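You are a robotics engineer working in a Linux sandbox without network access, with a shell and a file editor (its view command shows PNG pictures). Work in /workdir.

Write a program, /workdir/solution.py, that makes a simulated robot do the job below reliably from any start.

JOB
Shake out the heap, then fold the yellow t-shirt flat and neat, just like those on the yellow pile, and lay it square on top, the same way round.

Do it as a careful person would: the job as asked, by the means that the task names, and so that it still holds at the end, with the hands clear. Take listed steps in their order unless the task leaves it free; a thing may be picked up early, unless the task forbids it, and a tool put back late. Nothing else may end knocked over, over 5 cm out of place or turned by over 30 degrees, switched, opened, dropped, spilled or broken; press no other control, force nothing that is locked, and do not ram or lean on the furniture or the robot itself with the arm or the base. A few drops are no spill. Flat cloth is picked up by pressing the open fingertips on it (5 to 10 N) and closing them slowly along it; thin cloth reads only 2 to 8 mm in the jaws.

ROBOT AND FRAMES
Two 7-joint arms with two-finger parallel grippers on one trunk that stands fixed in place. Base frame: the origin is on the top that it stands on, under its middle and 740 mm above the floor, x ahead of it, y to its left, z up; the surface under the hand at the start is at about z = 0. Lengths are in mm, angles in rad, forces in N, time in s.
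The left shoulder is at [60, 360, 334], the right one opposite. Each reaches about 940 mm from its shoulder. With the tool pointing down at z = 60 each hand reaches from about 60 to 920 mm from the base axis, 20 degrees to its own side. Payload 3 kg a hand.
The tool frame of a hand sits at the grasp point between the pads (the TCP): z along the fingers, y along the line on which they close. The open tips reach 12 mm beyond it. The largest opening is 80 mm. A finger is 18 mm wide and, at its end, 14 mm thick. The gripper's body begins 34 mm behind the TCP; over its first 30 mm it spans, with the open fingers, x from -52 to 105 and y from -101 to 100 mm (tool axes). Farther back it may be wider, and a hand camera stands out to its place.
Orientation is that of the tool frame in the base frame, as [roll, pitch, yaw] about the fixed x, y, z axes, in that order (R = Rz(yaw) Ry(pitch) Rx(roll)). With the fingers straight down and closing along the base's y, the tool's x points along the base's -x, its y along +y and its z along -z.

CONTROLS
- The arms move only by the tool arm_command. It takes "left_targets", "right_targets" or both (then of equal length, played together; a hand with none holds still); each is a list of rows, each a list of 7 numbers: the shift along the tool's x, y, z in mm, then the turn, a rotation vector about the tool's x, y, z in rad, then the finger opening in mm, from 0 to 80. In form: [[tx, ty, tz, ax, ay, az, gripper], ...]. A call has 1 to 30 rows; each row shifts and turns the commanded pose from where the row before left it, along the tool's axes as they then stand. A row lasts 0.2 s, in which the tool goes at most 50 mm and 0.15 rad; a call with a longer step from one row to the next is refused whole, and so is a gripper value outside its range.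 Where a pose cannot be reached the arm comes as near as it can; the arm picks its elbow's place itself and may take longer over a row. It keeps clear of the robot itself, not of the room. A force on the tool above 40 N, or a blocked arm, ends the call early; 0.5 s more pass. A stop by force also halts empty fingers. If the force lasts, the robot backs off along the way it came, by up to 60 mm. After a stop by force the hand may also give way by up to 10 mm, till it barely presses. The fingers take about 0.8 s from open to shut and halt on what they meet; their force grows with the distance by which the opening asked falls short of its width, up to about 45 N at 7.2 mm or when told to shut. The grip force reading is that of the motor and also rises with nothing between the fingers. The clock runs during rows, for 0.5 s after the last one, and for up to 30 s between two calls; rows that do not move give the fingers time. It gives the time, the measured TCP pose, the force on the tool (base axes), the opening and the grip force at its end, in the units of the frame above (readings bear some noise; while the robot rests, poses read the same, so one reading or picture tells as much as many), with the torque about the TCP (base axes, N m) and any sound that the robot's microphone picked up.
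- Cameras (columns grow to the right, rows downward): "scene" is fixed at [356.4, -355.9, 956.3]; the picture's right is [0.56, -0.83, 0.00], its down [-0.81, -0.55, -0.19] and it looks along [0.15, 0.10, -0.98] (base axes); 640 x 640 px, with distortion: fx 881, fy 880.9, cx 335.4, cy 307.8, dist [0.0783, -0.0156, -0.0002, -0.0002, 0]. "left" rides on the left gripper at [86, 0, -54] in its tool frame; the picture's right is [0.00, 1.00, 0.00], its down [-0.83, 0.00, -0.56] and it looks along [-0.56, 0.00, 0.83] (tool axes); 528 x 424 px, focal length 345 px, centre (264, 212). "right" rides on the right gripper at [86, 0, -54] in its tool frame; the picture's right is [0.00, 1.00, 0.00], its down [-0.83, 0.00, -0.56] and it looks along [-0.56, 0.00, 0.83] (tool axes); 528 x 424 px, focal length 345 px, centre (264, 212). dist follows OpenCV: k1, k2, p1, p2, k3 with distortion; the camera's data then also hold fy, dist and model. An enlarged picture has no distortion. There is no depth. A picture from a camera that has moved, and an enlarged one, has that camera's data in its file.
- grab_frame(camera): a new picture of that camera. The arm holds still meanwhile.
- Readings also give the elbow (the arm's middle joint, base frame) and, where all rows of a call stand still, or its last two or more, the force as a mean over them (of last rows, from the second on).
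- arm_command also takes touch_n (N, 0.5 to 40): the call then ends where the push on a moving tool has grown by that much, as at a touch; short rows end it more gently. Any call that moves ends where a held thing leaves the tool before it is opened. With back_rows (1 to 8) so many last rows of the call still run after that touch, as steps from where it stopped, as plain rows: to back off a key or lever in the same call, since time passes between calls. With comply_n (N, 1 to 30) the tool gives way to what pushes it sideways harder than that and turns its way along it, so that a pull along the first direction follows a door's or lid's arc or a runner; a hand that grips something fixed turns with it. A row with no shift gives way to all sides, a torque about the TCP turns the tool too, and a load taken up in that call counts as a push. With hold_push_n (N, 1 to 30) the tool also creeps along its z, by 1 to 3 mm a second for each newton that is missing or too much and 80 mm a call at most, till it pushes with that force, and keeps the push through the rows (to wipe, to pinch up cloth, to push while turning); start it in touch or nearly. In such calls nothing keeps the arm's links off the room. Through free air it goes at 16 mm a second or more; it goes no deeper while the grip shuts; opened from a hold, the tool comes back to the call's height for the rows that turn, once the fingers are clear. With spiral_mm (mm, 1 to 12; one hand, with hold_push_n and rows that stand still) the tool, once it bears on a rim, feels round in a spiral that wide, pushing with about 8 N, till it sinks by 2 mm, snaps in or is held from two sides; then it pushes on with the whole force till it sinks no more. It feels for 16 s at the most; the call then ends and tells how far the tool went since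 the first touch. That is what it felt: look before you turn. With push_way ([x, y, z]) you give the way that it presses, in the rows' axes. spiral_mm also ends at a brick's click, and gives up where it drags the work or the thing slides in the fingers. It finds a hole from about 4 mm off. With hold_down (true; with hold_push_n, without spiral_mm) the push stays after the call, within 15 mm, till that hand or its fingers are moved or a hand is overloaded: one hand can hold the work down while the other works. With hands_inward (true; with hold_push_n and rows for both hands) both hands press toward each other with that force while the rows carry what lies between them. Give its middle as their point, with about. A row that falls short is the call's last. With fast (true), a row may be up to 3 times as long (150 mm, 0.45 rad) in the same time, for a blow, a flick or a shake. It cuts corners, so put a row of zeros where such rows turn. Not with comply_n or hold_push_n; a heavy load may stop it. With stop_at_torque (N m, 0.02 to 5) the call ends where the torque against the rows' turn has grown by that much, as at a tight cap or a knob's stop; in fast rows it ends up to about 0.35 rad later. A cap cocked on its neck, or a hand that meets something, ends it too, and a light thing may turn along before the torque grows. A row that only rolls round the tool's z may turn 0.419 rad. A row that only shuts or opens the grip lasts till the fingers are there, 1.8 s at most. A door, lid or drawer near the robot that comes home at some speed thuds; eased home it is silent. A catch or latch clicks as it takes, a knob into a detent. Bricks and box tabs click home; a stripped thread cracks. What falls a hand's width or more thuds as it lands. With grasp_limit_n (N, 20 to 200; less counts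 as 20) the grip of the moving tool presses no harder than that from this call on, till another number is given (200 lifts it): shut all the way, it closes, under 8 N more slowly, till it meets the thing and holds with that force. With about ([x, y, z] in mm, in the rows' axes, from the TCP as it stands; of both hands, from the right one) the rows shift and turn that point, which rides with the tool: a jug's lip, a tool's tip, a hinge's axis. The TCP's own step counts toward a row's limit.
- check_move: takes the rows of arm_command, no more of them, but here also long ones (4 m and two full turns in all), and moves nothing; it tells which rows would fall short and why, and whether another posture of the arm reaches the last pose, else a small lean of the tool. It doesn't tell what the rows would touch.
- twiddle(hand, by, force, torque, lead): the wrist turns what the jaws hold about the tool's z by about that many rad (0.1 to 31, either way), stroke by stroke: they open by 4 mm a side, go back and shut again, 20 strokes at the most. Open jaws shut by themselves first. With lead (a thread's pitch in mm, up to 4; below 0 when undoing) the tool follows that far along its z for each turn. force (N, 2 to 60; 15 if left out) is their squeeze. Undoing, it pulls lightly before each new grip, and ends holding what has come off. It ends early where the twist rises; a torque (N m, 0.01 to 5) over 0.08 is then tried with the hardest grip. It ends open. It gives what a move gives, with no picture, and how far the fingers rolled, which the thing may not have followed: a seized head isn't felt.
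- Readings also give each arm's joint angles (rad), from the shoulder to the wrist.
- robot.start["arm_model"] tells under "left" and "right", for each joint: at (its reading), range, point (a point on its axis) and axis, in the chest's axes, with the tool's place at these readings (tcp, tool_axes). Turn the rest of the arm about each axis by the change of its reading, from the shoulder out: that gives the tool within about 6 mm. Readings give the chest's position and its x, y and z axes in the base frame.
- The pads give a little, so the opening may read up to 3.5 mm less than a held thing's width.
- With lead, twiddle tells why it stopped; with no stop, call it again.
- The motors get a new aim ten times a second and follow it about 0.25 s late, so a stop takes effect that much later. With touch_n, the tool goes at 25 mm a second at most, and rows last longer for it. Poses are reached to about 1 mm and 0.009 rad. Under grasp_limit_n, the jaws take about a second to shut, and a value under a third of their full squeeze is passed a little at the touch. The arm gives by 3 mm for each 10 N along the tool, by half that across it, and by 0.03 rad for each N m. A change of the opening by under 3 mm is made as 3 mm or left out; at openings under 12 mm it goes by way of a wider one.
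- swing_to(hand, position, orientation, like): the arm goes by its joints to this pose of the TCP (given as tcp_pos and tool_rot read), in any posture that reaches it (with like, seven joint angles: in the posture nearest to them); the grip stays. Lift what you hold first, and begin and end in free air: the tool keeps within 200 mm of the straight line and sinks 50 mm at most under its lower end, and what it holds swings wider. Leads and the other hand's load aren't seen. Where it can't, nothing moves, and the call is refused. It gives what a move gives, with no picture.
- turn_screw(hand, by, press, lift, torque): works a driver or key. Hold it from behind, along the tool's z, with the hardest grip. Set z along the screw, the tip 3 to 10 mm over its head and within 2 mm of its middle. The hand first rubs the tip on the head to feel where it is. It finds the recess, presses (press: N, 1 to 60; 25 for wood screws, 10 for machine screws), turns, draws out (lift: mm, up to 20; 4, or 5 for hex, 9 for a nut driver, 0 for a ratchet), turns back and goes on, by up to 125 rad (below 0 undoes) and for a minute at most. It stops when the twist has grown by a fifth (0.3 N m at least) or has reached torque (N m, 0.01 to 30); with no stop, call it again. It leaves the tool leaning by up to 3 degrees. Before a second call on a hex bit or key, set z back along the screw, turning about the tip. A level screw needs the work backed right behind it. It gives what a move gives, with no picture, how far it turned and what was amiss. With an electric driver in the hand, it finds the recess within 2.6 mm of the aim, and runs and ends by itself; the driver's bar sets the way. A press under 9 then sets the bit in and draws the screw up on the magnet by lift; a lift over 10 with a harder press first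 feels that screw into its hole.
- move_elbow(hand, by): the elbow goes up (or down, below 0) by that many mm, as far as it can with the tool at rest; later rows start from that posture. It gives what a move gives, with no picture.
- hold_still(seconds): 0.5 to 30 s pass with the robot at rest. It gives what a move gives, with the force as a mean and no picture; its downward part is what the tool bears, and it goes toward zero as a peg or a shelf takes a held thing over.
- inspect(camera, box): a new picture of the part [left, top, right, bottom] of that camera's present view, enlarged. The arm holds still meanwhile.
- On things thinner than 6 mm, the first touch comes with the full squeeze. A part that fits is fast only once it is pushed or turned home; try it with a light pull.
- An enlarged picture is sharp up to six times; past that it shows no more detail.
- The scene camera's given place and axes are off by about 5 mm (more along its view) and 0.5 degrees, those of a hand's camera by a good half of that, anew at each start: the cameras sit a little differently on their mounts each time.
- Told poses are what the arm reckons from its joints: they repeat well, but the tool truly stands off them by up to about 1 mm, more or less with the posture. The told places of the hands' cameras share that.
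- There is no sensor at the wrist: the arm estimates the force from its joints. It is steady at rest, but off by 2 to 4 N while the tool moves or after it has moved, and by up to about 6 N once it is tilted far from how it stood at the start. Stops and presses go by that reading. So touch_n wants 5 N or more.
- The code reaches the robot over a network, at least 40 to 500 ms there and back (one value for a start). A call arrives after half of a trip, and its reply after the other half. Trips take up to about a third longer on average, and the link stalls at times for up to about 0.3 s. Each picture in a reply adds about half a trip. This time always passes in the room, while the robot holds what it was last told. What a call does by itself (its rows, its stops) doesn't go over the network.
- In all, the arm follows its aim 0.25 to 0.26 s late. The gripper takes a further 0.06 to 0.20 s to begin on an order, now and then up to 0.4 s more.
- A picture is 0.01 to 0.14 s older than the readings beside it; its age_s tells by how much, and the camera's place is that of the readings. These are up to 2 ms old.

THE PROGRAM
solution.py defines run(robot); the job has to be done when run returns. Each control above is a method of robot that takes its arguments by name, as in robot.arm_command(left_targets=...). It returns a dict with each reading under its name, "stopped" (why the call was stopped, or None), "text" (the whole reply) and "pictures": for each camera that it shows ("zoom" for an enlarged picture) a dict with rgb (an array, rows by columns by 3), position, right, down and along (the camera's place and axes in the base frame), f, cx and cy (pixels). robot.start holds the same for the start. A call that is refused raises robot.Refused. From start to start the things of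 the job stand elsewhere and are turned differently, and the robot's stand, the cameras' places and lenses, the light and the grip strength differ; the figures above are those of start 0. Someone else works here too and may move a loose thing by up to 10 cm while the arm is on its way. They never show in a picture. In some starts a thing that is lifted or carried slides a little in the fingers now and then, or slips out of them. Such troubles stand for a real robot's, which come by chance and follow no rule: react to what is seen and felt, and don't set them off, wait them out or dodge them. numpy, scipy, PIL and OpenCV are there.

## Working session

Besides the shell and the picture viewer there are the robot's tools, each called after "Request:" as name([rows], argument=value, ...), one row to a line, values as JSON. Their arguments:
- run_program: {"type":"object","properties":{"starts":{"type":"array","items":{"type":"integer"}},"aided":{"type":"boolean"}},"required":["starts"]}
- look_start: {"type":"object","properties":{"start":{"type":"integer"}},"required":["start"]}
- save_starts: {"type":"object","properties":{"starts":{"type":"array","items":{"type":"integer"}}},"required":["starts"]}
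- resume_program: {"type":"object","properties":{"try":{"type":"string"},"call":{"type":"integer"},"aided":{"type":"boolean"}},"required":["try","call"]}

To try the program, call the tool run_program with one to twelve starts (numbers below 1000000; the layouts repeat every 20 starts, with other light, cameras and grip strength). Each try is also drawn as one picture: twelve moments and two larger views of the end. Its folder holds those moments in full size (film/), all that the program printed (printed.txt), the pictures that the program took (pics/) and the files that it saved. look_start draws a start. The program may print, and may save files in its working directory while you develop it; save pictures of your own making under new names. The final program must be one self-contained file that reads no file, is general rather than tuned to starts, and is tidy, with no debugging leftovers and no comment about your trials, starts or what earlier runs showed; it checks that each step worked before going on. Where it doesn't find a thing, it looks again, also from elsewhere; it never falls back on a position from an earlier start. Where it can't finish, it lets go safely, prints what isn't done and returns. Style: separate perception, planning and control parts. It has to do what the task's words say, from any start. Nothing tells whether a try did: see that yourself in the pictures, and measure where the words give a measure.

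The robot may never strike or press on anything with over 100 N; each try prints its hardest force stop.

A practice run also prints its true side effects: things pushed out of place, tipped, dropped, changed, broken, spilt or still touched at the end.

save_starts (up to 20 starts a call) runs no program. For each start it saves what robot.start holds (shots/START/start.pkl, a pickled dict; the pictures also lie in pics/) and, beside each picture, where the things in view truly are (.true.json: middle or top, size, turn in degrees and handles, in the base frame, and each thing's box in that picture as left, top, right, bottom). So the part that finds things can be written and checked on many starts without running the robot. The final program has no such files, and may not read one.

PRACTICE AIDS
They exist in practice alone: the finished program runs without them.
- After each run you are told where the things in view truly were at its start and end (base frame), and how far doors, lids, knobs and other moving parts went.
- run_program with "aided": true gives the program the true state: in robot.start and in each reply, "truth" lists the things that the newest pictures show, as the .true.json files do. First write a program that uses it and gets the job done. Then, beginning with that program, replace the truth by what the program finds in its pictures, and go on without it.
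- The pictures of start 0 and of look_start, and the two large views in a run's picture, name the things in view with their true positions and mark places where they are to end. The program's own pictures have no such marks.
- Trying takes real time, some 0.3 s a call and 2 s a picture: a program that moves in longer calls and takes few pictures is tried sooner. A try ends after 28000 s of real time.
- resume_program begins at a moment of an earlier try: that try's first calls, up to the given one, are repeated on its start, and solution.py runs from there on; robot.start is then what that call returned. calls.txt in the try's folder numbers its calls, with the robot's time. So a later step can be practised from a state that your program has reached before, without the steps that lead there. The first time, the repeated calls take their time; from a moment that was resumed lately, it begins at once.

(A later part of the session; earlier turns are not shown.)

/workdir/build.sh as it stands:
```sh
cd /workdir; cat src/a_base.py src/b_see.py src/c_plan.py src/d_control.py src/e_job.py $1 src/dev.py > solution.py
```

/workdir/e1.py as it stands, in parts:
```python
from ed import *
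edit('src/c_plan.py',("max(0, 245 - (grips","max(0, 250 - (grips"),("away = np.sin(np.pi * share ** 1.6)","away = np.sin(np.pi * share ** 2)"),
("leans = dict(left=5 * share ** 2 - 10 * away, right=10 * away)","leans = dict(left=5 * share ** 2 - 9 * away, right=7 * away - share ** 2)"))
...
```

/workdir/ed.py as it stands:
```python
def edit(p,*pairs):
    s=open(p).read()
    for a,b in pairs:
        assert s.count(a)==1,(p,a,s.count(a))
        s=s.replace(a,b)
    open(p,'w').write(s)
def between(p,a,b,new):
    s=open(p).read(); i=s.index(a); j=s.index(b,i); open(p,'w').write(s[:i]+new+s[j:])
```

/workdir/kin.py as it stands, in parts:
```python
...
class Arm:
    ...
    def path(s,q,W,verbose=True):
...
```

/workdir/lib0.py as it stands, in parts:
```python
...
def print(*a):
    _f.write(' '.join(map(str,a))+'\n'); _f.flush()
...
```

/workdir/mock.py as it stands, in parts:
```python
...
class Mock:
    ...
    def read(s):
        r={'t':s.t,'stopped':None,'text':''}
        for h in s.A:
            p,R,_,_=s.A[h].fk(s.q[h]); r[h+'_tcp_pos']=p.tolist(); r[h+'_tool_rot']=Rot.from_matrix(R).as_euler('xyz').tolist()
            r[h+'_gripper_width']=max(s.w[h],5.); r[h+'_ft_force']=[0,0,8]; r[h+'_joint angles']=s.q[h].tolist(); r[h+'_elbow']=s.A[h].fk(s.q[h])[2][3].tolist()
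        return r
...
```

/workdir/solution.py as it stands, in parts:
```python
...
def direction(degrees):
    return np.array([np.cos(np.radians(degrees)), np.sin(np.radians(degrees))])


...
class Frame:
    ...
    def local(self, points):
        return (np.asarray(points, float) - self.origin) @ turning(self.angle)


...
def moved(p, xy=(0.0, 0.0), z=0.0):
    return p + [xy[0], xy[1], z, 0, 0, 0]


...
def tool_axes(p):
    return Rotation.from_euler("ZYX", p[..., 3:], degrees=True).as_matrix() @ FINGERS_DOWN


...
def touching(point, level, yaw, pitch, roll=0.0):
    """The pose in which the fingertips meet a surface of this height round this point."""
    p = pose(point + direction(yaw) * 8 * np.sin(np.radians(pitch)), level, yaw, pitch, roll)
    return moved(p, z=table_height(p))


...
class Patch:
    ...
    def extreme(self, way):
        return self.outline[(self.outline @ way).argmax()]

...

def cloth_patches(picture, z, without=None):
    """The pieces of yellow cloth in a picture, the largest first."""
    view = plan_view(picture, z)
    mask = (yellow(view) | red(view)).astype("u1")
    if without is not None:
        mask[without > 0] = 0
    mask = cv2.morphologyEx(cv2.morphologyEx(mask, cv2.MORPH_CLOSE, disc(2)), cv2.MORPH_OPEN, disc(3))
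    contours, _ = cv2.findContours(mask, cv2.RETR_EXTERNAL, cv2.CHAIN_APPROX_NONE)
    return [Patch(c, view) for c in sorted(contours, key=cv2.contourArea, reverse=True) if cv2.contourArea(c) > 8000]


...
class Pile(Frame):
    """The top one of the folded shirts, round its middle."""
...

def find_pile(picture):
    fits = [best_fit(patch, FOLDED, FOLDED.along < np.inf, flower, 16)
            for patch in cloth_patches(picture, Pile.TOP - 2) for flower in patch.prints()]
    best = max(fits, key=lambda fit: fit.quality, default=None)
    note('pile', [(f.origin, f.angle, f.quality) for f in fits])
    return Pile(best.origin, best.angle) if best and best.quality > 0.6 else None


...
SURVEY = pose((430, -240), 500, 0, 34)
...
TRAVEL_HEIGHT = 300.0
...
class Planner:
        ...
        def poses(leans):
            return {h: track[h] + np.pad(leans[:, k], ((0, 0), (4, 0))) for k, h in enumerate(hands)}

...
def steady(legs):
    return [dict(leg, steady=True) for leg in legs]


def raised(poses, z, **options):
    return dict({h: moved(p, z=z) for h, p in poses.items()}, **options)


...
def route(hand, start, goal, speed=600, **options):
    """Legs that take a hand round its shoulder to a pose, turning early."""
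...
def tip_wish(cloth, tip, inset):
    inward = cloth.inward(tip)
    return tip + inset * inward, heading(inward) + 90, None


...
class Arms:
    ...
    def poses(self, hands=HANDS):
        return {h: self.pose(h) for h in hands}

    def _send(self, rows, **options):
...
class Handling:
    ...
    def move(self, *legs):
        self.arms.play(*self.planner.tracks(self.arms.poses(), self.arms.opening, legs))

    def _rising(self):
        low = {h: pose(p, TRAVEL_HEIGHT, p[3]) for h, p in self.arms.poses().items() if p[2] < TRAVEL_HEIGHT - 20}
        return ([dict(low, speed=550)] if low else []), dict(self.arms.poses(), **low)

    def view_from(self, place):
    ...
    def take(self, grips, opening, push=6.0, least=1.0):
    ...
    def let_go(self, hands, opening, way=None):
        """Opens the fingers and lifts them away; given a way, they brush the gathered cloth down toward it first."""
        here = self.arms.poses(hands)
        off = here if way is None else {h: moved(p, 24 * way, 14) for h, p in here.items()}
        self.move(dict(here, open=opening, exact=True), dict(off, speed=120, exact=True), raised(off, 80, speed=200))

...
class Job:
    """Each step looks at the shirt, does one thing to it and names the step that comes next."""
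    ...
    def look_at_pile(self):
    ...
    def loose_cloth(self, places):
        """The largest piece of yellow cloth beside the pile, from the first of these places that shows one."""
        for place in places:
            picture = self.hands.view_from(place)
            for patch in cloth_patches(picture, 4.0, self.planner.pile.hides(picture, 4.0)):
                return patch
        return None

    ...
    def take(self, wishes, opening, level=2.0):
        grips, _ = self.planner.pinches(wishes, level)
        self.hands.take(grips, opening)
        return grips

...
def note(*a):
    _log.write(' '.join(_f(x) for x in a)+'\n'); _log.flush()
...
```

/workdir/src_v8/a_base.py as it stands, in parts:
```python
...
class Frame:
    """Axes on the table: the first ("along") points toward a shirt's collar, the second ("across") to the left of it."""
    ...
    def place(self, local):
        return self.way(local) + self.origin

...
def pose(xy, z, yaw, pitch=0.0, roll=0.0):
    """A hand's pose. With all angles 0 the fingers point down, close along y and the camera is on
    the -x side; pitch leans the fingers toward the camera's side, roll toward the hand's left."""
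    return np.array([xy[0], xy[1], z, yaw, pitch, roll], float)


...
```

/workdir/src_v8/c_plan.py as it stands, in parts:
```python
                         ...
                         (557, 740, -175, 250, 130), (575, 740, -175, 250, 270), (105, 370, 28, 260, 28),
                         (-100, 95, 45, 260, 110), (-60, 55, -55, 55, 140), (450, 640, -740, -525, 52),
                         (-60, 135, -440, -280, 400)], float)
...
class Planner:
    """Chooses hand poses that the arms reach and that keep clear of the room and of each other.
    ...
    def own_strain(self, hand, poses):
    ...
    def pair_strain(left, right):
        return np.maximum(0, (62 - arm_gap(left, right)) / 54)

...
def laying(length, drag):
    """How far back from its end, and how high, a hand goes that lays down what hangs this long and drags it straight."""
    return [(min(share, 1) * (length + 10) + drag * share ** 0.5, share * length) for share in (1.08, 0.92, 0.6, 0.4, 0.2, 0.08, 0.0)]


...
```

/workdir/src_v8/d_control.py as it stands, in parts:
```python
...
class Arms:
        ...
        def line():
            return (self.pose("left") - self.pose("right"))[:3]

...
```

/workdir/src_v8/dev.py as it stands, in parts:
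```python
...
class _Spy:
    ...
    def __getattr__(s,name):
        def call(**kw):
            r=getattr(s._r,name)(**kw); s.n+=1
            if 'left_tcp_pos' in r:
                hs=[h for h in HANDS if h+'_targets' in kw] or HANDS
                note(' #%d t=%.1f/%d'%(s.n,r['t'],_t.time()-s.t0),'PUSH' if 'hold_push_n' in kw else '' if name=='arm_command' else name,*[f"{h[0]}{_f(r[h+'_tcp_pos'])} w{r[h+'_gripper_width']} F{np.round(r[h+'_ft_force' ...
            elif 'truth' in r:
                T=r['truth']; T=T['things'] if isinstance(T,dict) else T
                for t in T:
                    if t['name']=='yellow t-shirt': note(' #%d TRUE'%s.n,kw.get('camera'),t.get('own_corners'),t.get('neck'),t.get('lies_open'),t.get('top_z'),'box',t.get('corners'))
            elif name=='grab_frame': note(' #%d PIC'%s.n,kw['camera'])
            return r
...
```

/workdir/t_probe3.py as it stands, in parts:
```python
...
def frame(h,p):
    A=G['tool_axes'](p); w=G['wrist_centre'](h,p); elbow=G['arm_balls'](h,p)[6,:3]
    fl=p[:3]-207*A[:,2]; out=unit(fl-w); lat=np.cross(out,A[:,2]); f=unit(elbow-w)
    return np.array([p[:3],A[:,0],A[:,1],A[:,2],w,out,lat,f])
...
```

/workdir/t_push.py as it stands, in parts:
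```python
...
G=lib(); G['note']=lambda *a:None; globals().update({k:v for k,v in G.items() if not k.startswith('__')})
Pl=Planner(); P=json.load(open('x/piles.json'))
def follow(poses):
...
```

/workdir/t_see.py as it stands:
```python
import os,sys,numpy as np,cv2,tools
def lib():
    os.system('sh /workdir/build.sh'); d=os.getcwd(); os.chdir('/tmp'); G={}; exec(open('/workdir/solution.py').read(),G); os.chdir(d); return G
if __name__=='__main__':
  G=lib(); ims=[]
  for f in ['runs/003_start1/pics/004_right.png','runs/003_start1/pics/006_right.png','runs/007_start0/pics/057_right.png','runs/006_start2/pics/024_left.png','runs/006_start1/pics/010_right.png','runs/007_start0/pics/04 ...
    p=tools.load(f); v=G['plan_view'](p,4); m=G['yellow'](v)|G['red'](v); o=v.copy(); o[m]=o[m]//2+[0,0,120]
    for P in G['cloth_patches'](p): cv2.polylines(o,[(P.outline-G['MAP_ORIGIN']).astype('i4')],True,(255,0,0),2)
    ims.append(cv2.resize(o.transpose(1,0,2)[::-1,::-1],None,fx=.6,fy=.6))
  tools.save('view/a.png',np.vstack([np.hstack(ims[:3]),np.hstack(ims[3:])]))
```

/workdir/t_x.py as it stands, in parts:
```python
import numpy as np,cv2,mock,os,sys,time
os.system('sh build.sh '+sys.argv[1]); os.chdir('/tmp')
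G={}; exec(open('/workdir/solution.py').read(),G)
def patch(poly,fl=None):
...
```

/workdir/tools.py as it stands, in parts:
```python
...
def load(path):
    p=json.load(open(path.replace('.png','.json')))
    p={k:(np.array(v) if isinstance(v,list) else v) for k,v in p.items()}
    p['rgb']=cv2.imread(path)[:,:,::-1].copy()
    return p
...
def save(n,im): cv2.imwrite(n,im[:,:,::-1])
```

```bash
cd /workdir; cat > t_stage.py <<'E'
import numpy as np,sys
from t_see import lib
G=lib(); G['note']=lambda *a:None; globals().update({k:v for k,v in G.items() if not k.startswith('__')})
Pl=Planner()
for rp in (22,32):
 for hd in (-8,0,8,16):
  print('right pitch',rp,'heading',hd,'  (rows: y of the middle; cols: x) max of own-left / own-right / pair')
  xs=range(300,381,20); print('     ',*['%14d'%x for x in xs])
  for y in range(-480,-379,20):
    out=[]
    for x in xs:
        T=Frame(Frame((x,y),hd).place((-113,0)),hd); L=225
        st=laying(L-18,15)
        l=np.array([pose(T.place((b+18,75)),70+r,hd-90,-22) for b,r in st]); r=np.array([pose(T.place((b+18,-75)),70+r,hd-90,rp) for b,r in st])
        a,la=Pl.own_strain('left',l); b,lb=Pl.own_strain('right',r)
        out.append('%4.1f %4.1f %4.1f'%(a.max(),b.max(),Pl.pair_strain(la,lb).max()))
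    print('%5d'%y,*[' '+o for o in out])
E
python3 t_stage.py; cat pv.py; grep -h -A3 "look turned" runs/029*/log.txt | grep packet
```

```text
right pitch 22 heading -8   (rows: y of the middle; cols: x) max of own-left / own-right / pair
                 300            320            340            360            380
 -480   2.5  1.4  1.4   2.3  1.1  1.3   2.6  0.9  1.1   2.9  0.6  0.9   3.3  0.4  0.7
 -460   2.5  1.7  1.2   1.8  1.5  1.1   2.1  1.2  0.9   2.4  1.0  0.7   2.8  0.7  0.6
 -440   2.5  2.1  0.9   1.2  2.0  0.8   1.6  1.5  0.7   1.9  1.3  0.5   2.3  0.9  0.4
 -420   2.5  3.5  0.6   0.9  2.3  0.6   1.1  1.8  0.5   1.4  1.5  0.3   1.8  1.2  0.2
 -400   2.5  3.7  0.4   0.9  2.5  0.3   0.6  2.1  0.2   0.9  1.8  0.1   1.3  1.4  0.1
 -380   2.1  4.0  0.1   0.9  2.7  0.1   0.1  2.3  0.1   0.4  2.0  0.1   0.8  1.6  0.1
right pitch 22 heading 0   (rows: y of the middle; cols: x) max of own-left / own-right / pair
                 300            320            340            360            380
 -480   3.2  0.9  1.4   2.5  0.7  1.3   2.5  0.4  1.2   2.2  0.2  1.0   2.4  0.0  0.8
 -460   3.2  1.3  1.3   1.7  1.0  1.1   1.2  0.8  1.0   1.6  0.5  0.8   1.9  0.2  0.6
 -440   3.2  1.6  1.1   1.7  1.4  0.8   0.7  1.1  0.7   1.1  0.8  0.6   1.4  0.5  0.4
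 -420   3.2  2.3  0.9   1.7  1.7  0.6   0.2  1.4  0.4   0.6  1.1  0.3   0.9  0.8  0.2
 -400   3.2  2.8  0.7   1.7  2.0  0.4   0.2  1.7  0.1   0.0  1.4  0.1   0.4  1.0  0.1
 -380   3.2  3.0  0.4   1.7  2.3  0.2   0.2  1.9  0.1   0.0  1.6  0.1   0.0  1.2  0.1
right pitch 22 heading 8   (rows: y of the middle; cols: x) max of own-left / own-right / pair
                 300            320            340            360            380
 -480   4.5  0.5  1.9   3.0  0.2  1.5   3.0  0.0  1.2   3.0  0.0  1.0   1.8  0.0  0.9
 -460   4.5  0.9  1.8   3.0  0.6  1.4   1.4  0.3  1.0   1.6  0.0  0.8   1.6  0.0  0.7
 -440   4.5  1.2  1.6   3.0  0.9  1.3   1.4  0.6  0.9   0.2  0.3  0.6   0.6  0.0  0.4
 -420   4.3  1.5  1.4   3.0  1.3  1.1   1.4  1.0  0.8   0.0  0.6  0.4   0.1  0.3  0.2
 -400   3.9  1.9  1.2   2.8  1.6  0.9   1.4  1.2  0.6   0.0  0.9  0.3   0.0  0.6  0.1
 -380   3.9  2.2  0.9   2.4  1.8  0.7   1.3  1.5  0.4   0.0  1.2  0.1   0.0  0.8  0.1
right pitch 22 heading 16   (rows: y of the middle; cols: x) max of own-left / own-right / pair
                 300            320            340            360            380
 -480   3.9  0.1  2.1   3.7  0.0  1.7   3.9  0.0  1.4   3.8  0.0  1.1   2.6  0.0  0.9
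 -460   5.2  0.4  2.2   4.0  0.2  1.8   2.4  0.0  1.4   2.4  0.0  1.0   2.3  0.0  0.7
 -440   5.5  0.8  2.1   4.0  0.5  1.7   2.4  0.2  1.3   0.9  0.0  1.0   0.9  0.0  0.6
 -420   5.5  1.1  1.9   4.0  0.8  1.6   2.4  0.5  1.2   0.9  0.2  0.9   0.0  0.0  0.5
 -400   5.1  1.4  1.7   4.0  1.1  1.4   2.4  0.8  1.1   0.9  0.5  0.7   0.0  0.1  0.4
 -380   4.2  1.7  1.4   3.6  1.4  1.2   2.4  1.1  0.9   0.9  0.7  0.5   0.0  0.4  0.2
right pitch 32 heading -8   (rows: y of the middle; cols: x) max of own-left / own-right / pair
                 300            320            340            360            380
 -480   2.5  0.6  1.4   2.3  0.4  1.3   2.6  0.2  1.1   2.9  0.0  0.9   3.3  0.0  0.7
 -460   2.5  1.0  1.1   1.8  0.8  1.1   2.1  0.6  0.9   2.4  0.3  0.7   2.8  0.1  0.6
 -440   2.5  1.4  0.9   1.2  1.2  0.8   1.6  0.9  0.7   1.9  0.6  0.5   2.3  0.4  0.4
 -420   2.5  1.7  0.6   0.9  1.5  0.5   1.1  1.2  0.5   1.4  1.0  0.3   1.8  0.7  0.2
 -400   2.5  2.2  0.4   0.9  2.0  0.3   0.6  1.5  0.2   0.9  1.2  0.1   1.3  0.9  0.0
 -380   2.1  3.4  0.1   0.9  2.3  0.0   0.1  1.8  0.0   0.4  1.5  0.0   0.8  1.2  0.0
right pitch 32 heading 0   (rows: y of the middle; cols: x) max of own-left / own-right / pair
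                 300            320            340            360            380
 -480   3.2  0.1  1.4   2.5  0.0  1.3   2.5  0.0  1.2   2.2  0.0  1.0   2.4  0.0  0.8
 -460   3.2  0.5  1.3   1.7  0.3  1.0   1.2  0.1  0.9   1.6  0.0  0.8   1.9  0.0  0.6
 -440   3.2  0.9  1.1   1.7  0.7  0.8   0.7  0.4  0.7   1.1  0.1  0.6   1.4  0.0  0.4
 -420   3.2  1.3  0.9   1.7  1.0  0.6   0.2  0.7  0.4   0.6  0.4  0.3   0.9  0.1  0.2
 -400   3.2  1.6  0.7   1.7  1.3  0.4   0.2  1.0  0.1   0.0  0.7  0.1   0.4  0.4  0.0
 -380   3.2  2.2  0.4   1.7  1.6  0.2   0.2  1.3  0.0   0.0  1.0  0.0   0.0  0.7  0.0
right pitch 32 heading 8   (rows: y of the middle; cols: x) max of own-left / own-right / pair
                 300            320            340            360            380
 -480   4.5  0.0  1.9   3.0  0.0  1.5   3.0  0.0  1.2   3.0  0.0  1.1   1.8  0.0  0.9
 -460   4.5  0.1  1.8   3.0  0.0  1.4   1.4  0.0  1.1   1.6  0.0  0.8   1.6  0.0  0.7
 -440   4.5  0.4  1.6   3.0  0.2  1.3   1.4  0.0  1.0   0.2  0.0  0.6   0.6  0.0  0.4
 -420   4.3  0.8  1.4   3.0  0.5  1.1   1.4  0.2  0.8   0.0  0.0  0.5   0.1  0.0  0.2
 -400   3.9  1.1  1.2   2.8  0.8  0.9   1.4  0.5  0.6   0.0  0.2  0.3   0.0  0.0  0.0
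 -380   3.9  1.4  0.9   2.4  1.1  0.7   1.3  0.8  0.4   0.0  0.5  0.1   0.0  0.2  0.0
right pitch 32 heading 16   (rows: y of the middle; cols: x) max of own-left / own-right / pair
                 300            320            340            360            380
 -480   3.9  0.0  2.1   3.7  0.0  1.8   3.9  0.0  1.4   3.8  0.0  1.1   2.6  0.0  0.9
 -460   5.2  0.0  2.2   4.0  0.0  1.8   2.4  0.0  1.4   2.4  0.0  1.0   2.3  0.0  0.8
 -440   5.5  0.0  2.1   4.0  0.0  1.7   2.4  0.0  1.4   0.9  0.0  1.0   0.9  0.0  0.6
 -420   5.5  0.3  1.9   4.0  0.0  1.6   2.4  0.0  1.3   0.9  0.0  0.9   0.0  0.0  0.5
 -400   5.1  0.6  1.7   4.0  0.3  1.4   2.4  0.0  1.1   0.9  0.0  0.8   0.0  0.0  0.4
 -380   4.2  1.0  1.4   3.6  0.6  1.2   2.4  0.3  0.9   0.9  0.0  0.6   0.0  0.0  0.2
"""pv.py cols scale z file...: plan views round the pile"""
import sys,numpy as np,cv2,tools,json,glob,re
from ov import sheet
def pile(d):
    for l in open(d+'/log.txt'):
        if l.startswith('pile [[['): m=re.findall(r'\[\[(-?[\d.]+) (-?[\d.]+)\] (-?[\d.]+) ([\d.]+)\]',l)
    return [float(x) for x in max(m,key=lambda q:float(q[3]))[:3]]
def draw(f,s,z):
    x,y,a=pile(f.split('/pics')[0]); a=np.radians(a); R=np.array([[np.cos(a),-np.sin(a)],[np.sin(a),np.cos(a)]])
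    c,al=np.meshgrid(np.arange(140,-140,-s),np.arange(165,-150,-s)); xy=np.dstack([al,c])@R.T+[x,y]
    p=tools.load(f); u,v,_=tools.project(p,np.dstack([xy,np.full(c.shape,z)])); im=cv2.remap(p['rgb'],u.astype('f4'),v.astype('f4'),cv2.INTER_CUBIC)
    im=np.clip(im*(225./np.percentile(im[...,0],97)),0,255).astype('u1')
    q=np.array([(-108.5,-94.5),(120.5,-94.5),(120.5,94.5),(-108.5,94.5)])
    cv2.polylines(im,[np.column_stack([(140-q[:,1])/s,(165-q[:,0])/s]).round().astype('i4')],True,(0,0,255),1)
    t=f.split('/'); cv2.putText(im,t[1].split('start')[-1]+':'+t[-1][:3],(3,im.shape[0]-6),0,0.5,(255,0,255),2); return im
if __name__=='__main__': sheet([draw(f,float(sys.argv[2]),float(sys.argv[3]) ) for f in sys.argv[4:]],int(sys.argv[1]))
packet [409 -306] 28 size 249 190 out 4.65 full 0.94
packet [405 -311] 26 size 232 199 out 5.60 full 0.94
packet [405 -303] 35 size 219 195 out 6.97 full 0.95
packet [402 -304] 35 size 228 191 out 8.20 full 0.94
packet [408 -312] 32 size 234 210 out 9.06 full 0.95
SETBACK the packet is not neat
packet [414 -304] 32 size 245 202 out 7.90 full 0.93
packet [408 -310] 30 size 236 202 out 4.93 full 0.93
packet [391 -306] 43 size 219 208 out 8.43 full 0.93
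packet [404 -315] 31 size 225 207 out 10.29 full 0.94
packet [401 -310] 28 size 230 189 out 8.09 full 0.94
packet [384 -306] 33 size 221 188 out 5.83 full 0.95
```

```bash
cd /workdir; cat > /tmp/cc.py <<'E'
import sys; sys.path.insert(0,'/workdir')
import numpy as np,cv2,tools,glob,json
from t_see import lib
G=lib()
ims=[]
for s in (52,54,55,57,62,63):
    fs=sorted(glob.glob(f'runs/029_start{s}/pics/*_right.png'))
    for f in fs[2:3]:
        p=tools.load(f); v=G['plan_view'](p,10).copy()
        O=G['MAP_ORIGIN']
        for x in range(0,700,50):
            cv2.line(v,(int(x-O[0]),0),(int(x-O[0]),v.shape[0]),(255,255,255) if x%100==0 else (150,150,150),1)
        for y in range(-800,100,50):
            cv2.line(v,(0,int(y-O[1])),(v.shape[1],int(y-O[1])),(255,255,255) if y%100==0 else (150,150,150),1)
        ims.append(v[int(-760-O[1]):int(-260-O[1]),int(0-O[0]):int(660-O[0])][::-1])
tools.save('view/a.png',np.vstack([np.hstack(ims[i:i+2]) for i in (0,2,4)]))
for s in range(20):
    for f in sorted(glob.glob(f'shots/{s}/pics/*.true.json')):
        T=json.load(open(f)); T=T['things'] if isinstance(T,dict) else T
        c=[t for t in T if 'checked' in t['name']]
        if c: print(s,c[0]['corners'],c[0]['top_z']); break
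E
python3 /tmp/cc.py
```

```text
0 [[454.0, -569.0, 37.0], [600.0, -737.0, 6.0], [635.0, -626.0, 21.0], [499.0, -525.0, 8.0]] 49.0
1 [[454.0, -569.0, 37.0], [600.0, -737.0, 6.0], [635.0, -626.0, 21.0], [499.0, -525.0, 8.0]] 49.0
3 [[454.0, -569.0, 37.0], [600.0, -737.0, 6.0], [635.0, -626.0, 21.0], [499.0, -525.0, 8.0]] 49.0
4 [[454.0, -569.0, 37.0], [600.0, -737.0, 6.0], [635.0, -626.0, 21.0], [499.0, -525.0, 8.0]] 49.0
5 [[454.0, -569.0, 37.0], [600.0, -737.0, 6.0], [635.0, -626.0, 21.0], [499.0, -525.0, 8.0]] 49.0
6 [[454.0, -569.0, 37.0], [600.0, -737.0, 6.0], [635.0, -626.0, 21.0], [499.0, -525.0, 8.0]] 49.0
7 [[454.0, -569.0, 37.0], [600.0, -737.0, 6.0], [635.0, -626.0, 21.0], [499.0, -525.0, 8.0]] 49.0
8 [[454.0, -569.0, 37.0], [600.0, -737.0, 6.0], [635.0, -626.0, 21.0], [499.0, -525.0, 8.0]] 49.0
9 [[454.0, -569.0, 37.0], [600.0, -737.0, 6.0], [635.0, -626.0, 21.0], [499.0, -525.0, 8.0]] 49.0
10 [[454.0, -569.0, 37.0], [600.0, -737.0, 6.0], [635.0, -626.0, 21.0], [499.0, -525.0, 8.0]] 49.0
11 [[453.0, -569.0, 37.0], [600.0, -737.0, 6.0], [635.0, -627.0, 21.0], [499.0, -525.0, 8.0]] 49.0
12 [[454.0, -569.0, 37.0], [600.0, -737.0, 6.0], [635.0, -626.0, 21.0], [499.0, -525.0, 8.0]] 49.0
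13 [[454.0, -569.0, 37.0], [600.0, -737.0, 6.0], [635.0, -626.0, 21.0], [499.0, -525.0, 8.0]] 49.0
14 [[454.0, -569.0, 37.0], [600.0, -737.0, 6.0], [635.0, -626.0, 21.0], [499.0, -525.0, 8.0]] 49.0
15 [[454.0, -569.0, 37.0], [600.0, -737.0, 6.0], [635.0, -626.0, 21.0], [499.0, -525.0, 8.0]] 49.0
16 [[454.0, -569.0, 37.0], [600.0, -737.0, 6.0], [635.0, -626.0, 21.0], [499.0, -525.0, 8.0]] 49.0
17 [[454.0, -569.0, 37.0], [600.0, -737.0, 6.0], [635.0, -626.0, 21.0], [499.0, -525.0, 8.0]] 49.0
18 [[454.0, -569.0, 37.0], [600.0, -737.0, 6.0], [635.0, -626.0, 21.0], [499.0, -525.0, 8.0]] 49.0
19 [[454.0, -569.0, 37.0], [600.0, -737.0, 6.0], [635.0, -626.0, 21.0], [499.0, -525.0, 8.0]] 49.0
```

View /workdir/view/a.png

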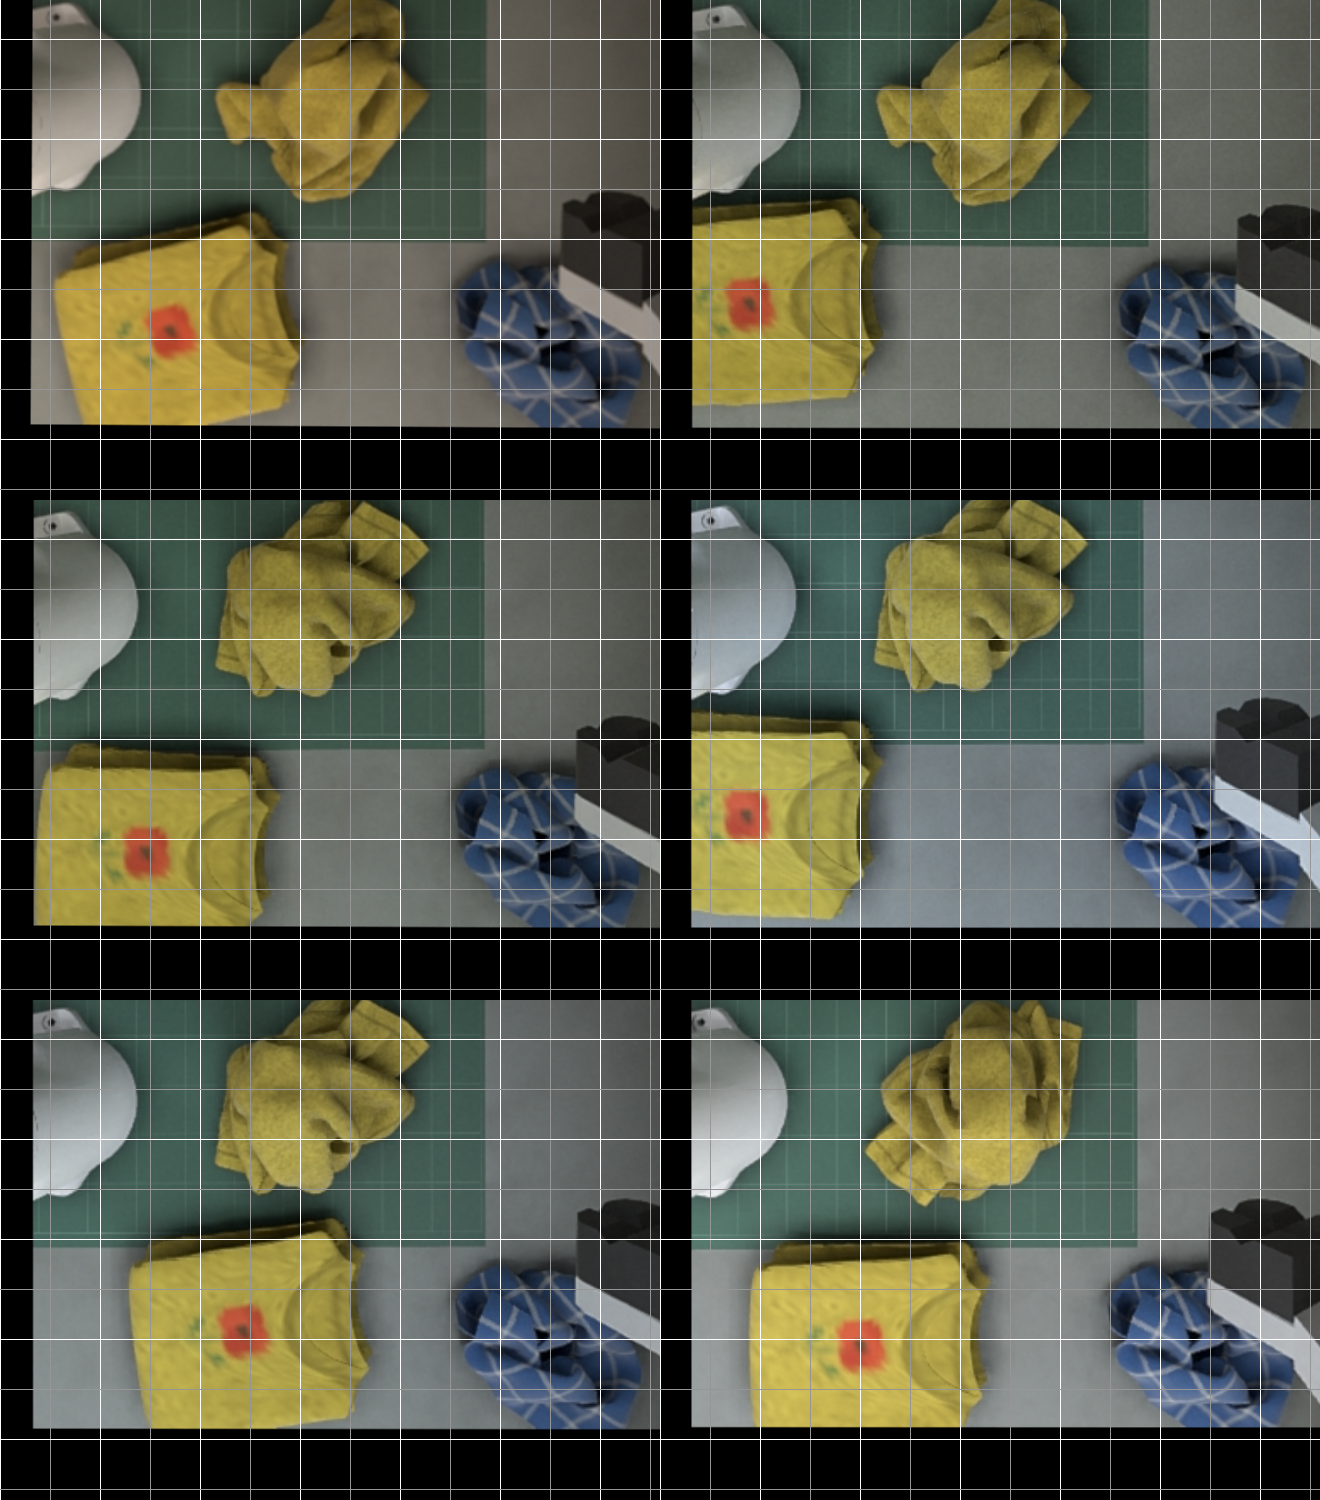

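```bash
cd /workdir; cat > x/push.py <<'E'

STAGE = Frame((335, -432), 0)
FOLD_END, RIGHT_SIDE, COLLAR_END, LEFT_SIDE = (0, 108, -20, 35), (90, 92, 10, 30), (180, 125, 0, 15), (270, 99, 25, 35)


def over(frame):
    return pose(frame.origin + (85, 0), 380, 0, 34)


def pushing_path(edge, frames):
    turn, reach, aside, pitch = edge

    def behind(frame, gap):
        ahead = Frame(frame.origin, frame.angle + turn)
        return pose(ahead.place((-reach - gap - 13, aside)), 22, ahead.angle - 180, pitch)

    first, last = behind(frames[0], 16), behind(frames[-1], 14)
    legs = [dict(right=first, speed=200), *(dict(right=behind(frame, 0), speed=110) for frame in frames), dict(right=last, speed=110), dict(right=moved(last, z=80), speed=400)]
    return first, steady(legs) + [dict(right=pose(last, TRAVEL_HEIGHT, 0.6 * last[3]), speed=550)]


def run(robot):
    job = Job(robot); H=job.hands; A=job.arms; PL=job.planner
    def look(place,name):
        pic=H.view_from(place); p=find_pile(pic)
        if p: p=Pile(p.place((6,0)),p.angle); note('PILE',name,p.origin,p.angle)
        return p
    def push(edge,frames):
        first,legs=pushing_path(edge,frames); PL.pile=None
        pre,now=H._rising()
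        H.move(*pre,*route('right',now['right'],moved(first,z=TRAVEL_HEIGHT-22),open=80),dict(right=moved(first,z=70),speed=550,exact=True))
        H.move(*legs[:-3]); H.move(*legs[-3:])
        note('want',frames[-1].origin,frames[-1].angle)
    job.look_at_pile(); home=look(over(PL.pile),'home')
    cloth=job.loose_cloth([SURVEY]); tip=cloth.extreme(direction(0))
    g=job.take({'right':tip_wish(cloth,tip,45)},50)
    H.move(raised(g,300,speed=400),dict(right=pose((400,-170),520,20),speed=500),dict(right=pose((380,-130),400,20),speed=400),dict(right=pose((370,-100),120,20),speed=400))
    H.let_go(['right'],60)
    p=look(over(home),'home2')
    if int(p.origin[0])>225:
        PL.pile=None
        g={'right':touching(p.origin+(20,0),42,0,15)}
        pre,now=H._rising()
        H.move(*pre,*route('right',now['right'],moved(g['right'],z=240),open=80),dict(right=moved(g['right'],z=6),exact=True))
        for _ in range(2): A._send({'right':[[0,0,0,0,0,0,80]]*5},hold_push_n=10.)
        v=tool_axes(A.pose('right')).T@[-10,0,0]
        try: A._send({'right':[[*v,0,0,0,80]]*3},hold_push_n=10.)
        except Setback as e: note('SB',str(e))
        H.move(raised(A.poses(['right']),60))
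        p=look(over(p),'dragged')
    mid=Frame((305,max(p.origin[1],-585)),0)
    push(FOLD_END,[p,mid]); p=look(over(mid),'fold')
    push(RIGHT_SIDE,[p,Frame((315,-505),0),STAGE]); p=look(over(STAGE),'stage')
    mid=Frame((283,home.origin[1]),-12)
    push(LEFT_SIDE,[p,Frame((325,-480),-12),mid]); p=look(over(mid),'side')
    push(COLLAR_END,[p,Frame(0.35*p.origin+0.65*home.origin,home.angle),home]); p=look(over(home),'back')
    note('ERR',home.local(p.origin),p.angle-home.angle)
E
cat > t_p.py <<'E'
import numpy as np,cv2,mock,os,sys,time,json
os.system('sh build.sh '+sys.argv[1]); P=json.load(open('x/piles.json')); os.chdir('/tmp')
G={}; exec(open('/workdir/solution.py').read(),G)
def patch(poly,fl=None):
    m=np.zeros((980,880),'u1'); cv2.fillPoly(m,[(np.array(poly)-G['MAP_ORIGIN']).astype('i4')],1)
    c=cv2.findContours(m,cv2.RETR_EXTERNAL,cv2.CHAIN_APPROX_NONE)[0][0]; P=G['Patch'](c,np.zeros((980,880,3),'u1')); P.prints=lambda least=0:[fl] if fl else []; return P
G['Pile'].hides=lambda *a:None
pp=G['pushing_path']
for s in sys.argv[2:]:
    x,y,h=P[s]; st=[G['Pile']((x,y),h)]; print('=====',s,P[s])
    def path(edge,frames):
        st[0]=G['Pile'](frames[-1].place((-6,0)),frames[-1].angle); print('push',edge); return pp(edge,frames)
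    G['pushing_path']=path; G['find_pile']=lambda p:st[0]
    G['cloth_patches']=lambda *a,**k:[patch([(214,-361),(305,-461),(426,-356),(342,-251)])]
    G['note']=lambda *a:print(' '.join(G['_f'](x) for x in a)) if a[0] in('SETBACK',) or (a[0]=='  plan' and max(a[3])>0.8) else None
    M=mock.Mock(verbose=False)
    try: G['_run'](M)
    except G['Setback'] as e: print('SETBACK',e)
    print(M.t)
E
python3 t_p.py x/push.py 14 1 2 7 12
```

```text
===== 14 [101.0, -553.0, 3.39]
   SWING right [-0.37 -0.16  0.55  1.76  0.19  2.11  0.19] -> [ 0.11 -0.14  0.11  1.76  0.15  2.09  0.25]
push (0, 108, -20, 35)
  plan 12 strain [0.98 0.00 0.00 0.00] at 11 lean [0.00]
  plan 7 strain [2.12 0.00 0.63 0.00] at 1 lean [21]Traceback (most recent call last):
  File "/workdir/t_p.py", line 17, in <module>
    try: G['_run'](M)
         ~~~~~~~~~^^^
  File "<string>", line 1196, in run
  File "<string>", line 1176, in push
  File "<string>", line 860, in move
  File "<string>", line 792, in play
  File "<string>", line 770, in _send
  File "/workdir/mock.py", line 27, in arm_command
    assert np.linalg.norm(r[:3])<=50*k and np.linalg.norm(r[3:6])<=.15*k and 0<=r[6]<=80,r
           ^^^^^^^^^^^^^^^^^^^^^^^^^^^^^^^^^^^^^^^^^^^^^^^^^^^^^^^^^^^^^^^^^^^^^^^^^^^^^
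AssertionError: [22.71362687950142, 0.0, -32.43842095384407, 0.46513127041643176, -0.03775415598805191, -0.2044829351888262, 80.0]
```

```bash
cd /workdir; python3 - <<'E'
from ed import *
edit('x/push.py',("dict(right=moved(last, z=80), speed=400)]\n    return first, steady(legs) + [dict(right=pose(last, TRAVEL_HEIGHT, 0.6 * last[3]), speed=550)]","dict(right=moved(last, z=TRAVEL_HEIGHT), speed=500)]\n    return first, steady(legs)"),
("H.move(*legs[:-3]); H.move(*legs[-3:])","H.move(*legs[:-2]); H.move(*legs[-2:])"))
E
python3 t_p.py x/push.py 14 1 2 7 12
```

```text
===== 14 [101.0, -553.0, 3.39]
   SWING right [-0.37 -0.16  0.55  1.76  0.19  2.11  0.19] -> [ 0.11 -0.14  0.11  1.76  0.15  2.09  0.25]
push (0, 108, -20, 35)
  plan 12 strain [0.98 0.00 0.00 0.00] at 11 lean [0.00]
  plan 4 strain [2.81 0.00 2.11 0.00] at 2 lean [0.00]
SETBACK no room for the arms
24.700000000000003
===== 1 [235.0, -604.0, 4.45]
   SWING right [-0.27 -0.15  0.46  1.76  0.18  2.1   0.21] -> [ 0.11 -0.14  0.11  1.76  0.15  2.09  0.25]
push (0, 108, -20, 35)
  plan 4 strain [2.06 0.00 0.85 0.00] at 2 lean [0.00]
SETBACK no room for the arms
32.50000000000001
===== 2 [249.0, -578.0, 6.57]
   SWING right [-0.27 -0.15  0.45  1.76  0.18  2.1   0.21] -> [ 0.11 -0.14  0.11  1.76  0.15  2.09  0.25]
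push (0, 108, -20, 35)
  plan 13 strain [1.13 0.00 0.00 0.00] at 12 lean [10.48]
BAD  t=30.6 13 {'r': ([121, -613, 92], 'err 0', 'mar 0.03 j4', 'own 75', 'q3 -0.4')} gap (428, 10, 2, 1) jump 0.58
  plan 4 strain [2.24 0.00 1.04 0.00] at 2 lean [0.00]
SETBACK no room for the arms
32.300000000000004
===== 7 [187.0, -580.0, -10.04]
   SWING right [-0.31 -0.16  0.49  1.76  0.18  2.1   0.2 ] -> [ 0.11 -0.14  0.11  1.76  0.15  2.09  0.25]
push (0, 108, -20, 35)
  plan 15 strain [2.05 0.00 0.15 0.00] at 14 lean [17.42]
SETBACK no room for the arms
18.700000000000003
===== 12 [182.0, -586.0, 12.38]
   SWING right [-0.31 -0.16  0.49  1.76  0.18  2.1   0.2 ] -> [ 0.11 -0.14  0.11  1.76  0.15  2.09  0.25]
push (0, 108, -20, 35)
  plan 4 strain [2.07 0.00 0.86 0.00] at 2 lean [0.00]
SETBACK no room for the arms
24.100000000000005
```

```bash
cd /workdir; python3 - <<'E'
from ed import *
between('x/push.py',"def pushing_path","def run(robot)",'''def pushing_path(edge, frames):
    turn, reach, aside, pitch = edge

    def behind(frame, gap=0.0, rise=0.0):
        ahead = Frame(frame.origin, frame.angle + turn)
        return pose(ahead.place((-reach - gap - 13, aside * (1 + 0.22 * rise ** 0.5))), 22 + rise, ahead.angle - 180, pitch)

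    coming, going = ([dict(right=behind(frame, 16, rise), speed=200 + 2 * rise) for rise in (0, 65, 260)] for frame in (frames[0], frames[-1]))
    return coming[::-1] + steady([dict(right=behind(frame), speed=110) for frame in frames] + going[:1]) + going[1:]


''')
edit('x/push.py',("first,legs=pushing_path(edge,frames)","legs=pushing_path(edge,frames)"),
("moved(first,z=TRAVEL_HEIGHT-22),open=80),dict(right=moved(first,z=70),speed=550,exact=True))","legs[0]['right'],open=80),*steady(legs[1:3]))"),
("H.move(*legs[:-2]); H.move(*legs[-2:])","H.move(*legs[3:-3]); H.move(*legs[-3:])"))
E
python3 t_p.py x/push.py 14 17 1 2 7 12 | grep -v SWING
```

```text
===== 14 [101.0, -553.0, 3.39]
push (0, 108, -20, 35)
  plan 10 strain [0.98 0.00 0.00 0.00] at 9 lean [0.00]
  plan 5 strain [0.98 0.00 0.00 0.00] at 0 lean [17.78]
push (90, 92, 10, 30)
push (270, 99, 25, 35)
push (180, 125, 0, 15)
  plan 8 strain [0.00 0.00 1.74 0.00] at 7 lean [0.00]
SETBACK no room for the arms
47.30000000000001
===== 17 [103.0, -566.0, -4.19]
push (0, 108, -20, 35)
push (90, 92, 10, 30)
push (270, 99, 25, 35)
push (180, 125, 0, 15)
  plan 8 strain [0.00 0.00 1.74 0.00] at 7 lean [0.00]
SETBACK no room for the arms
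47.900000000000006
===== 1 [235.0, -604.0, 4.45]
push (0, 108, -20, 35)
push (90, 92, 10, 30)
push (270, 99, 25, 35)
push (180, 125, 0, 15)
  plan 8 strain [0.00 0.00 1.74 0.00] at 7 lean [0.00]
SETBACK no room for the arms
55.7
===== 2 [249.0, -578.0, 6.57]
push (0, 108, -20, 35)
push (90, 92, 10, 30)
push (270, 99, 25, 35)
push (180, 125, 0, 15)
  plan 8 strain [0.00 0.00 1.74 0.00] at 7 lean [0.00]
SETBACK no room for the arms
55.3
===== 7 [187.0, -580.0, -10.04]
push (0, 108, -20, 35)
  plan 19 strain [1.48 0.00 0.29 0.00] at 15 lean [8.42]
SETBACK no room for the arms
18.700000000000003
===== 12 [182.0, -586.0, 12.38]
push (0, 108, -20, 35)
push (90, 92, 10, 30)
push (270, 99, 25, 35)
push (180, 125, 0, 15)
  plan 8 strain [0.00 0.00 1.74 0.00] at 7 lean [0.00]
SETBACK no room for the arms
47.300000000000004
```

```bash
cd /workdir; python3 - <<'E'
from ed import *
edit('src/c_plan.py',("(450, 640, -740, -525, 52)","(452, 640, -740, -522, 40)"))
edit('x/push.py',("(180, 125, 0, 15)","(180, 125, 0, 13)"),("behind(frame, 16, rise)","behind(frame, 13, rise)"),("22 + rise","23 + rise"),
("push(FOLD_END,[p,mid])","push(FOLD_END,[Frame(p.place((-12,0)),max(p.angle,0)),mid])"))
E
python3 t_p.py x/push.py 14 17 1 2 7 12 9 19 | grep -v SWING; grep -h -B1 "look stacked" runs/029*/log.txt | grep TRUE | cut -c1-200
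```

```text
===== 14 [101.0, -553.0, 3.39]
push (0, 108, -20, 35)
  plan 11 strain [0.99 0.00 0.00 0.00] at 10 lean [0.00]
  plan 5 strain [0.99 0.00 0.00 0.00] at 0 lean [17.77]
push (90, 92, 10, 30)
push (270, 99, 25, 35)
push (180, 125, 0, 13)
54.7
===== 17 [103.0, -566.0, -4.19]
push (0, 108, -20, 35)
push (90, 92, 10, 30)
push (270, 99, 25, 35)
push (180, 125, 0, 13)
55.300000000000004
===== 1 [235.0, -604.0, 4.45]
push (0, 108, -20, 35)
push (90, 92, 10, 30)
push (270, 99, 25, 35)
push (180, 125, 0, 13)
61.9
===== 2 [249.0, -578.0, 6.57]
push (0, 108, -20, 35)
push (90, 92, 10, 30)
push (270, 99, 25, 35)
push (180, 125, 0, 13)
61.49999999999999
===== 7 [187.0, -580.0, -10.04]
push (0, 108, -20, 35)
push (90, 92, 10, 30)
push (270, 99, 25, 35)
push (180, 125, 0, 13)
53.9
===== 12 [182.0, -586.0, 12.38]
push (0, 108, -20, 35)
push (90, 92, 10, 30)
push (270, 99, 25, 35)
push (180, 125, 0, 13)
53.9
===== 9 [214.0, -571.0, -8.49]
push (0, 108, -20, 35)
  plan 19 strain [1.04 0.00 0.00 0.00] at 15 lean [4.32]
BAD  t=23.0 19 {'r': ([74, -590, 23], 'err 0', 'mar 0.03 j4', 'own 48', 'q3 -0.6')} gap (451, 12, 1, 1) jump 0.35
push (90, 92, 10, 30)
push (270, 99, 25, 35)
push (180, 125, 0, 13)
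53.5
===== 19 [127.0, -590.0, -4.77]
push (0, 108, -20, 35)
push (90, 92, 10, 30)
push (270, 99, 25, 35)
push (180, 125, 0, 13)
55.3
 #208 TRUE right [[285 -612 34] [245 -624 53] [221 -566 64] [230 -621 54]] [273 -613 52] 0.27 75 box [[47 -668 60] [251 -708 48] [266 -510 70] [102 -528 51]]
 #102 TRUE right [[206 -521 43] [161 -568 44] [170 -545 63] [123 -606 62]] [209 -594 43] 0.26 86 box [[1.00 -644 58] [183 -673 51] [208 -496 62] [19.00 -476 58]]
 #251 TRUE right [[163 -536 43] [161 -609 43] [193 -549 52] [147 -588 52]] [229 -591 42] 0.28 86 box [[-2.00 -656 67] [208 -691 50] [220 -495 56] [31 -497 50]]
 #161 TRUE right [[268 -573 56] [245 -616 44] [256 -564 57] [310 -493 11.00]] [308 -598 40] 0.28 87 box [[81 -646 62] [276 -705 44] [305 -486 7.00] [148 -506 50]]
 #107 TRUE right [[358 -565 39] [354 -628 43] [323 -573 63] [294 -617 56]] [349 -589 60] 0.27 78 box [[165 -550 49] [158 -691 44] [343 -697 51] [307 -484 40]]
 #221 TRUE right [[333 -511 49] [351 -598 46] [276 -521 62] [279 -609 54]] [347 -549 43] 0.27 77 box [[143 -522 49] [170 -679 47] [360 -646 51] [323 -466 51]]
```

```bash
cd /workdir; python3 - <<'E'
from ed import *
edit('src/dev.py',("            elif name=='grab_frame'","""                F=[(t['centre'],t['yaw']+90,t.get('tilt')) for t in T if 'folded' in t['name']]
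                if F: note('   TRUEPILE',F)
            elif name=='grab_frame'"""))
E
sh build.sh x/push.py
```

```text
(no output)
```

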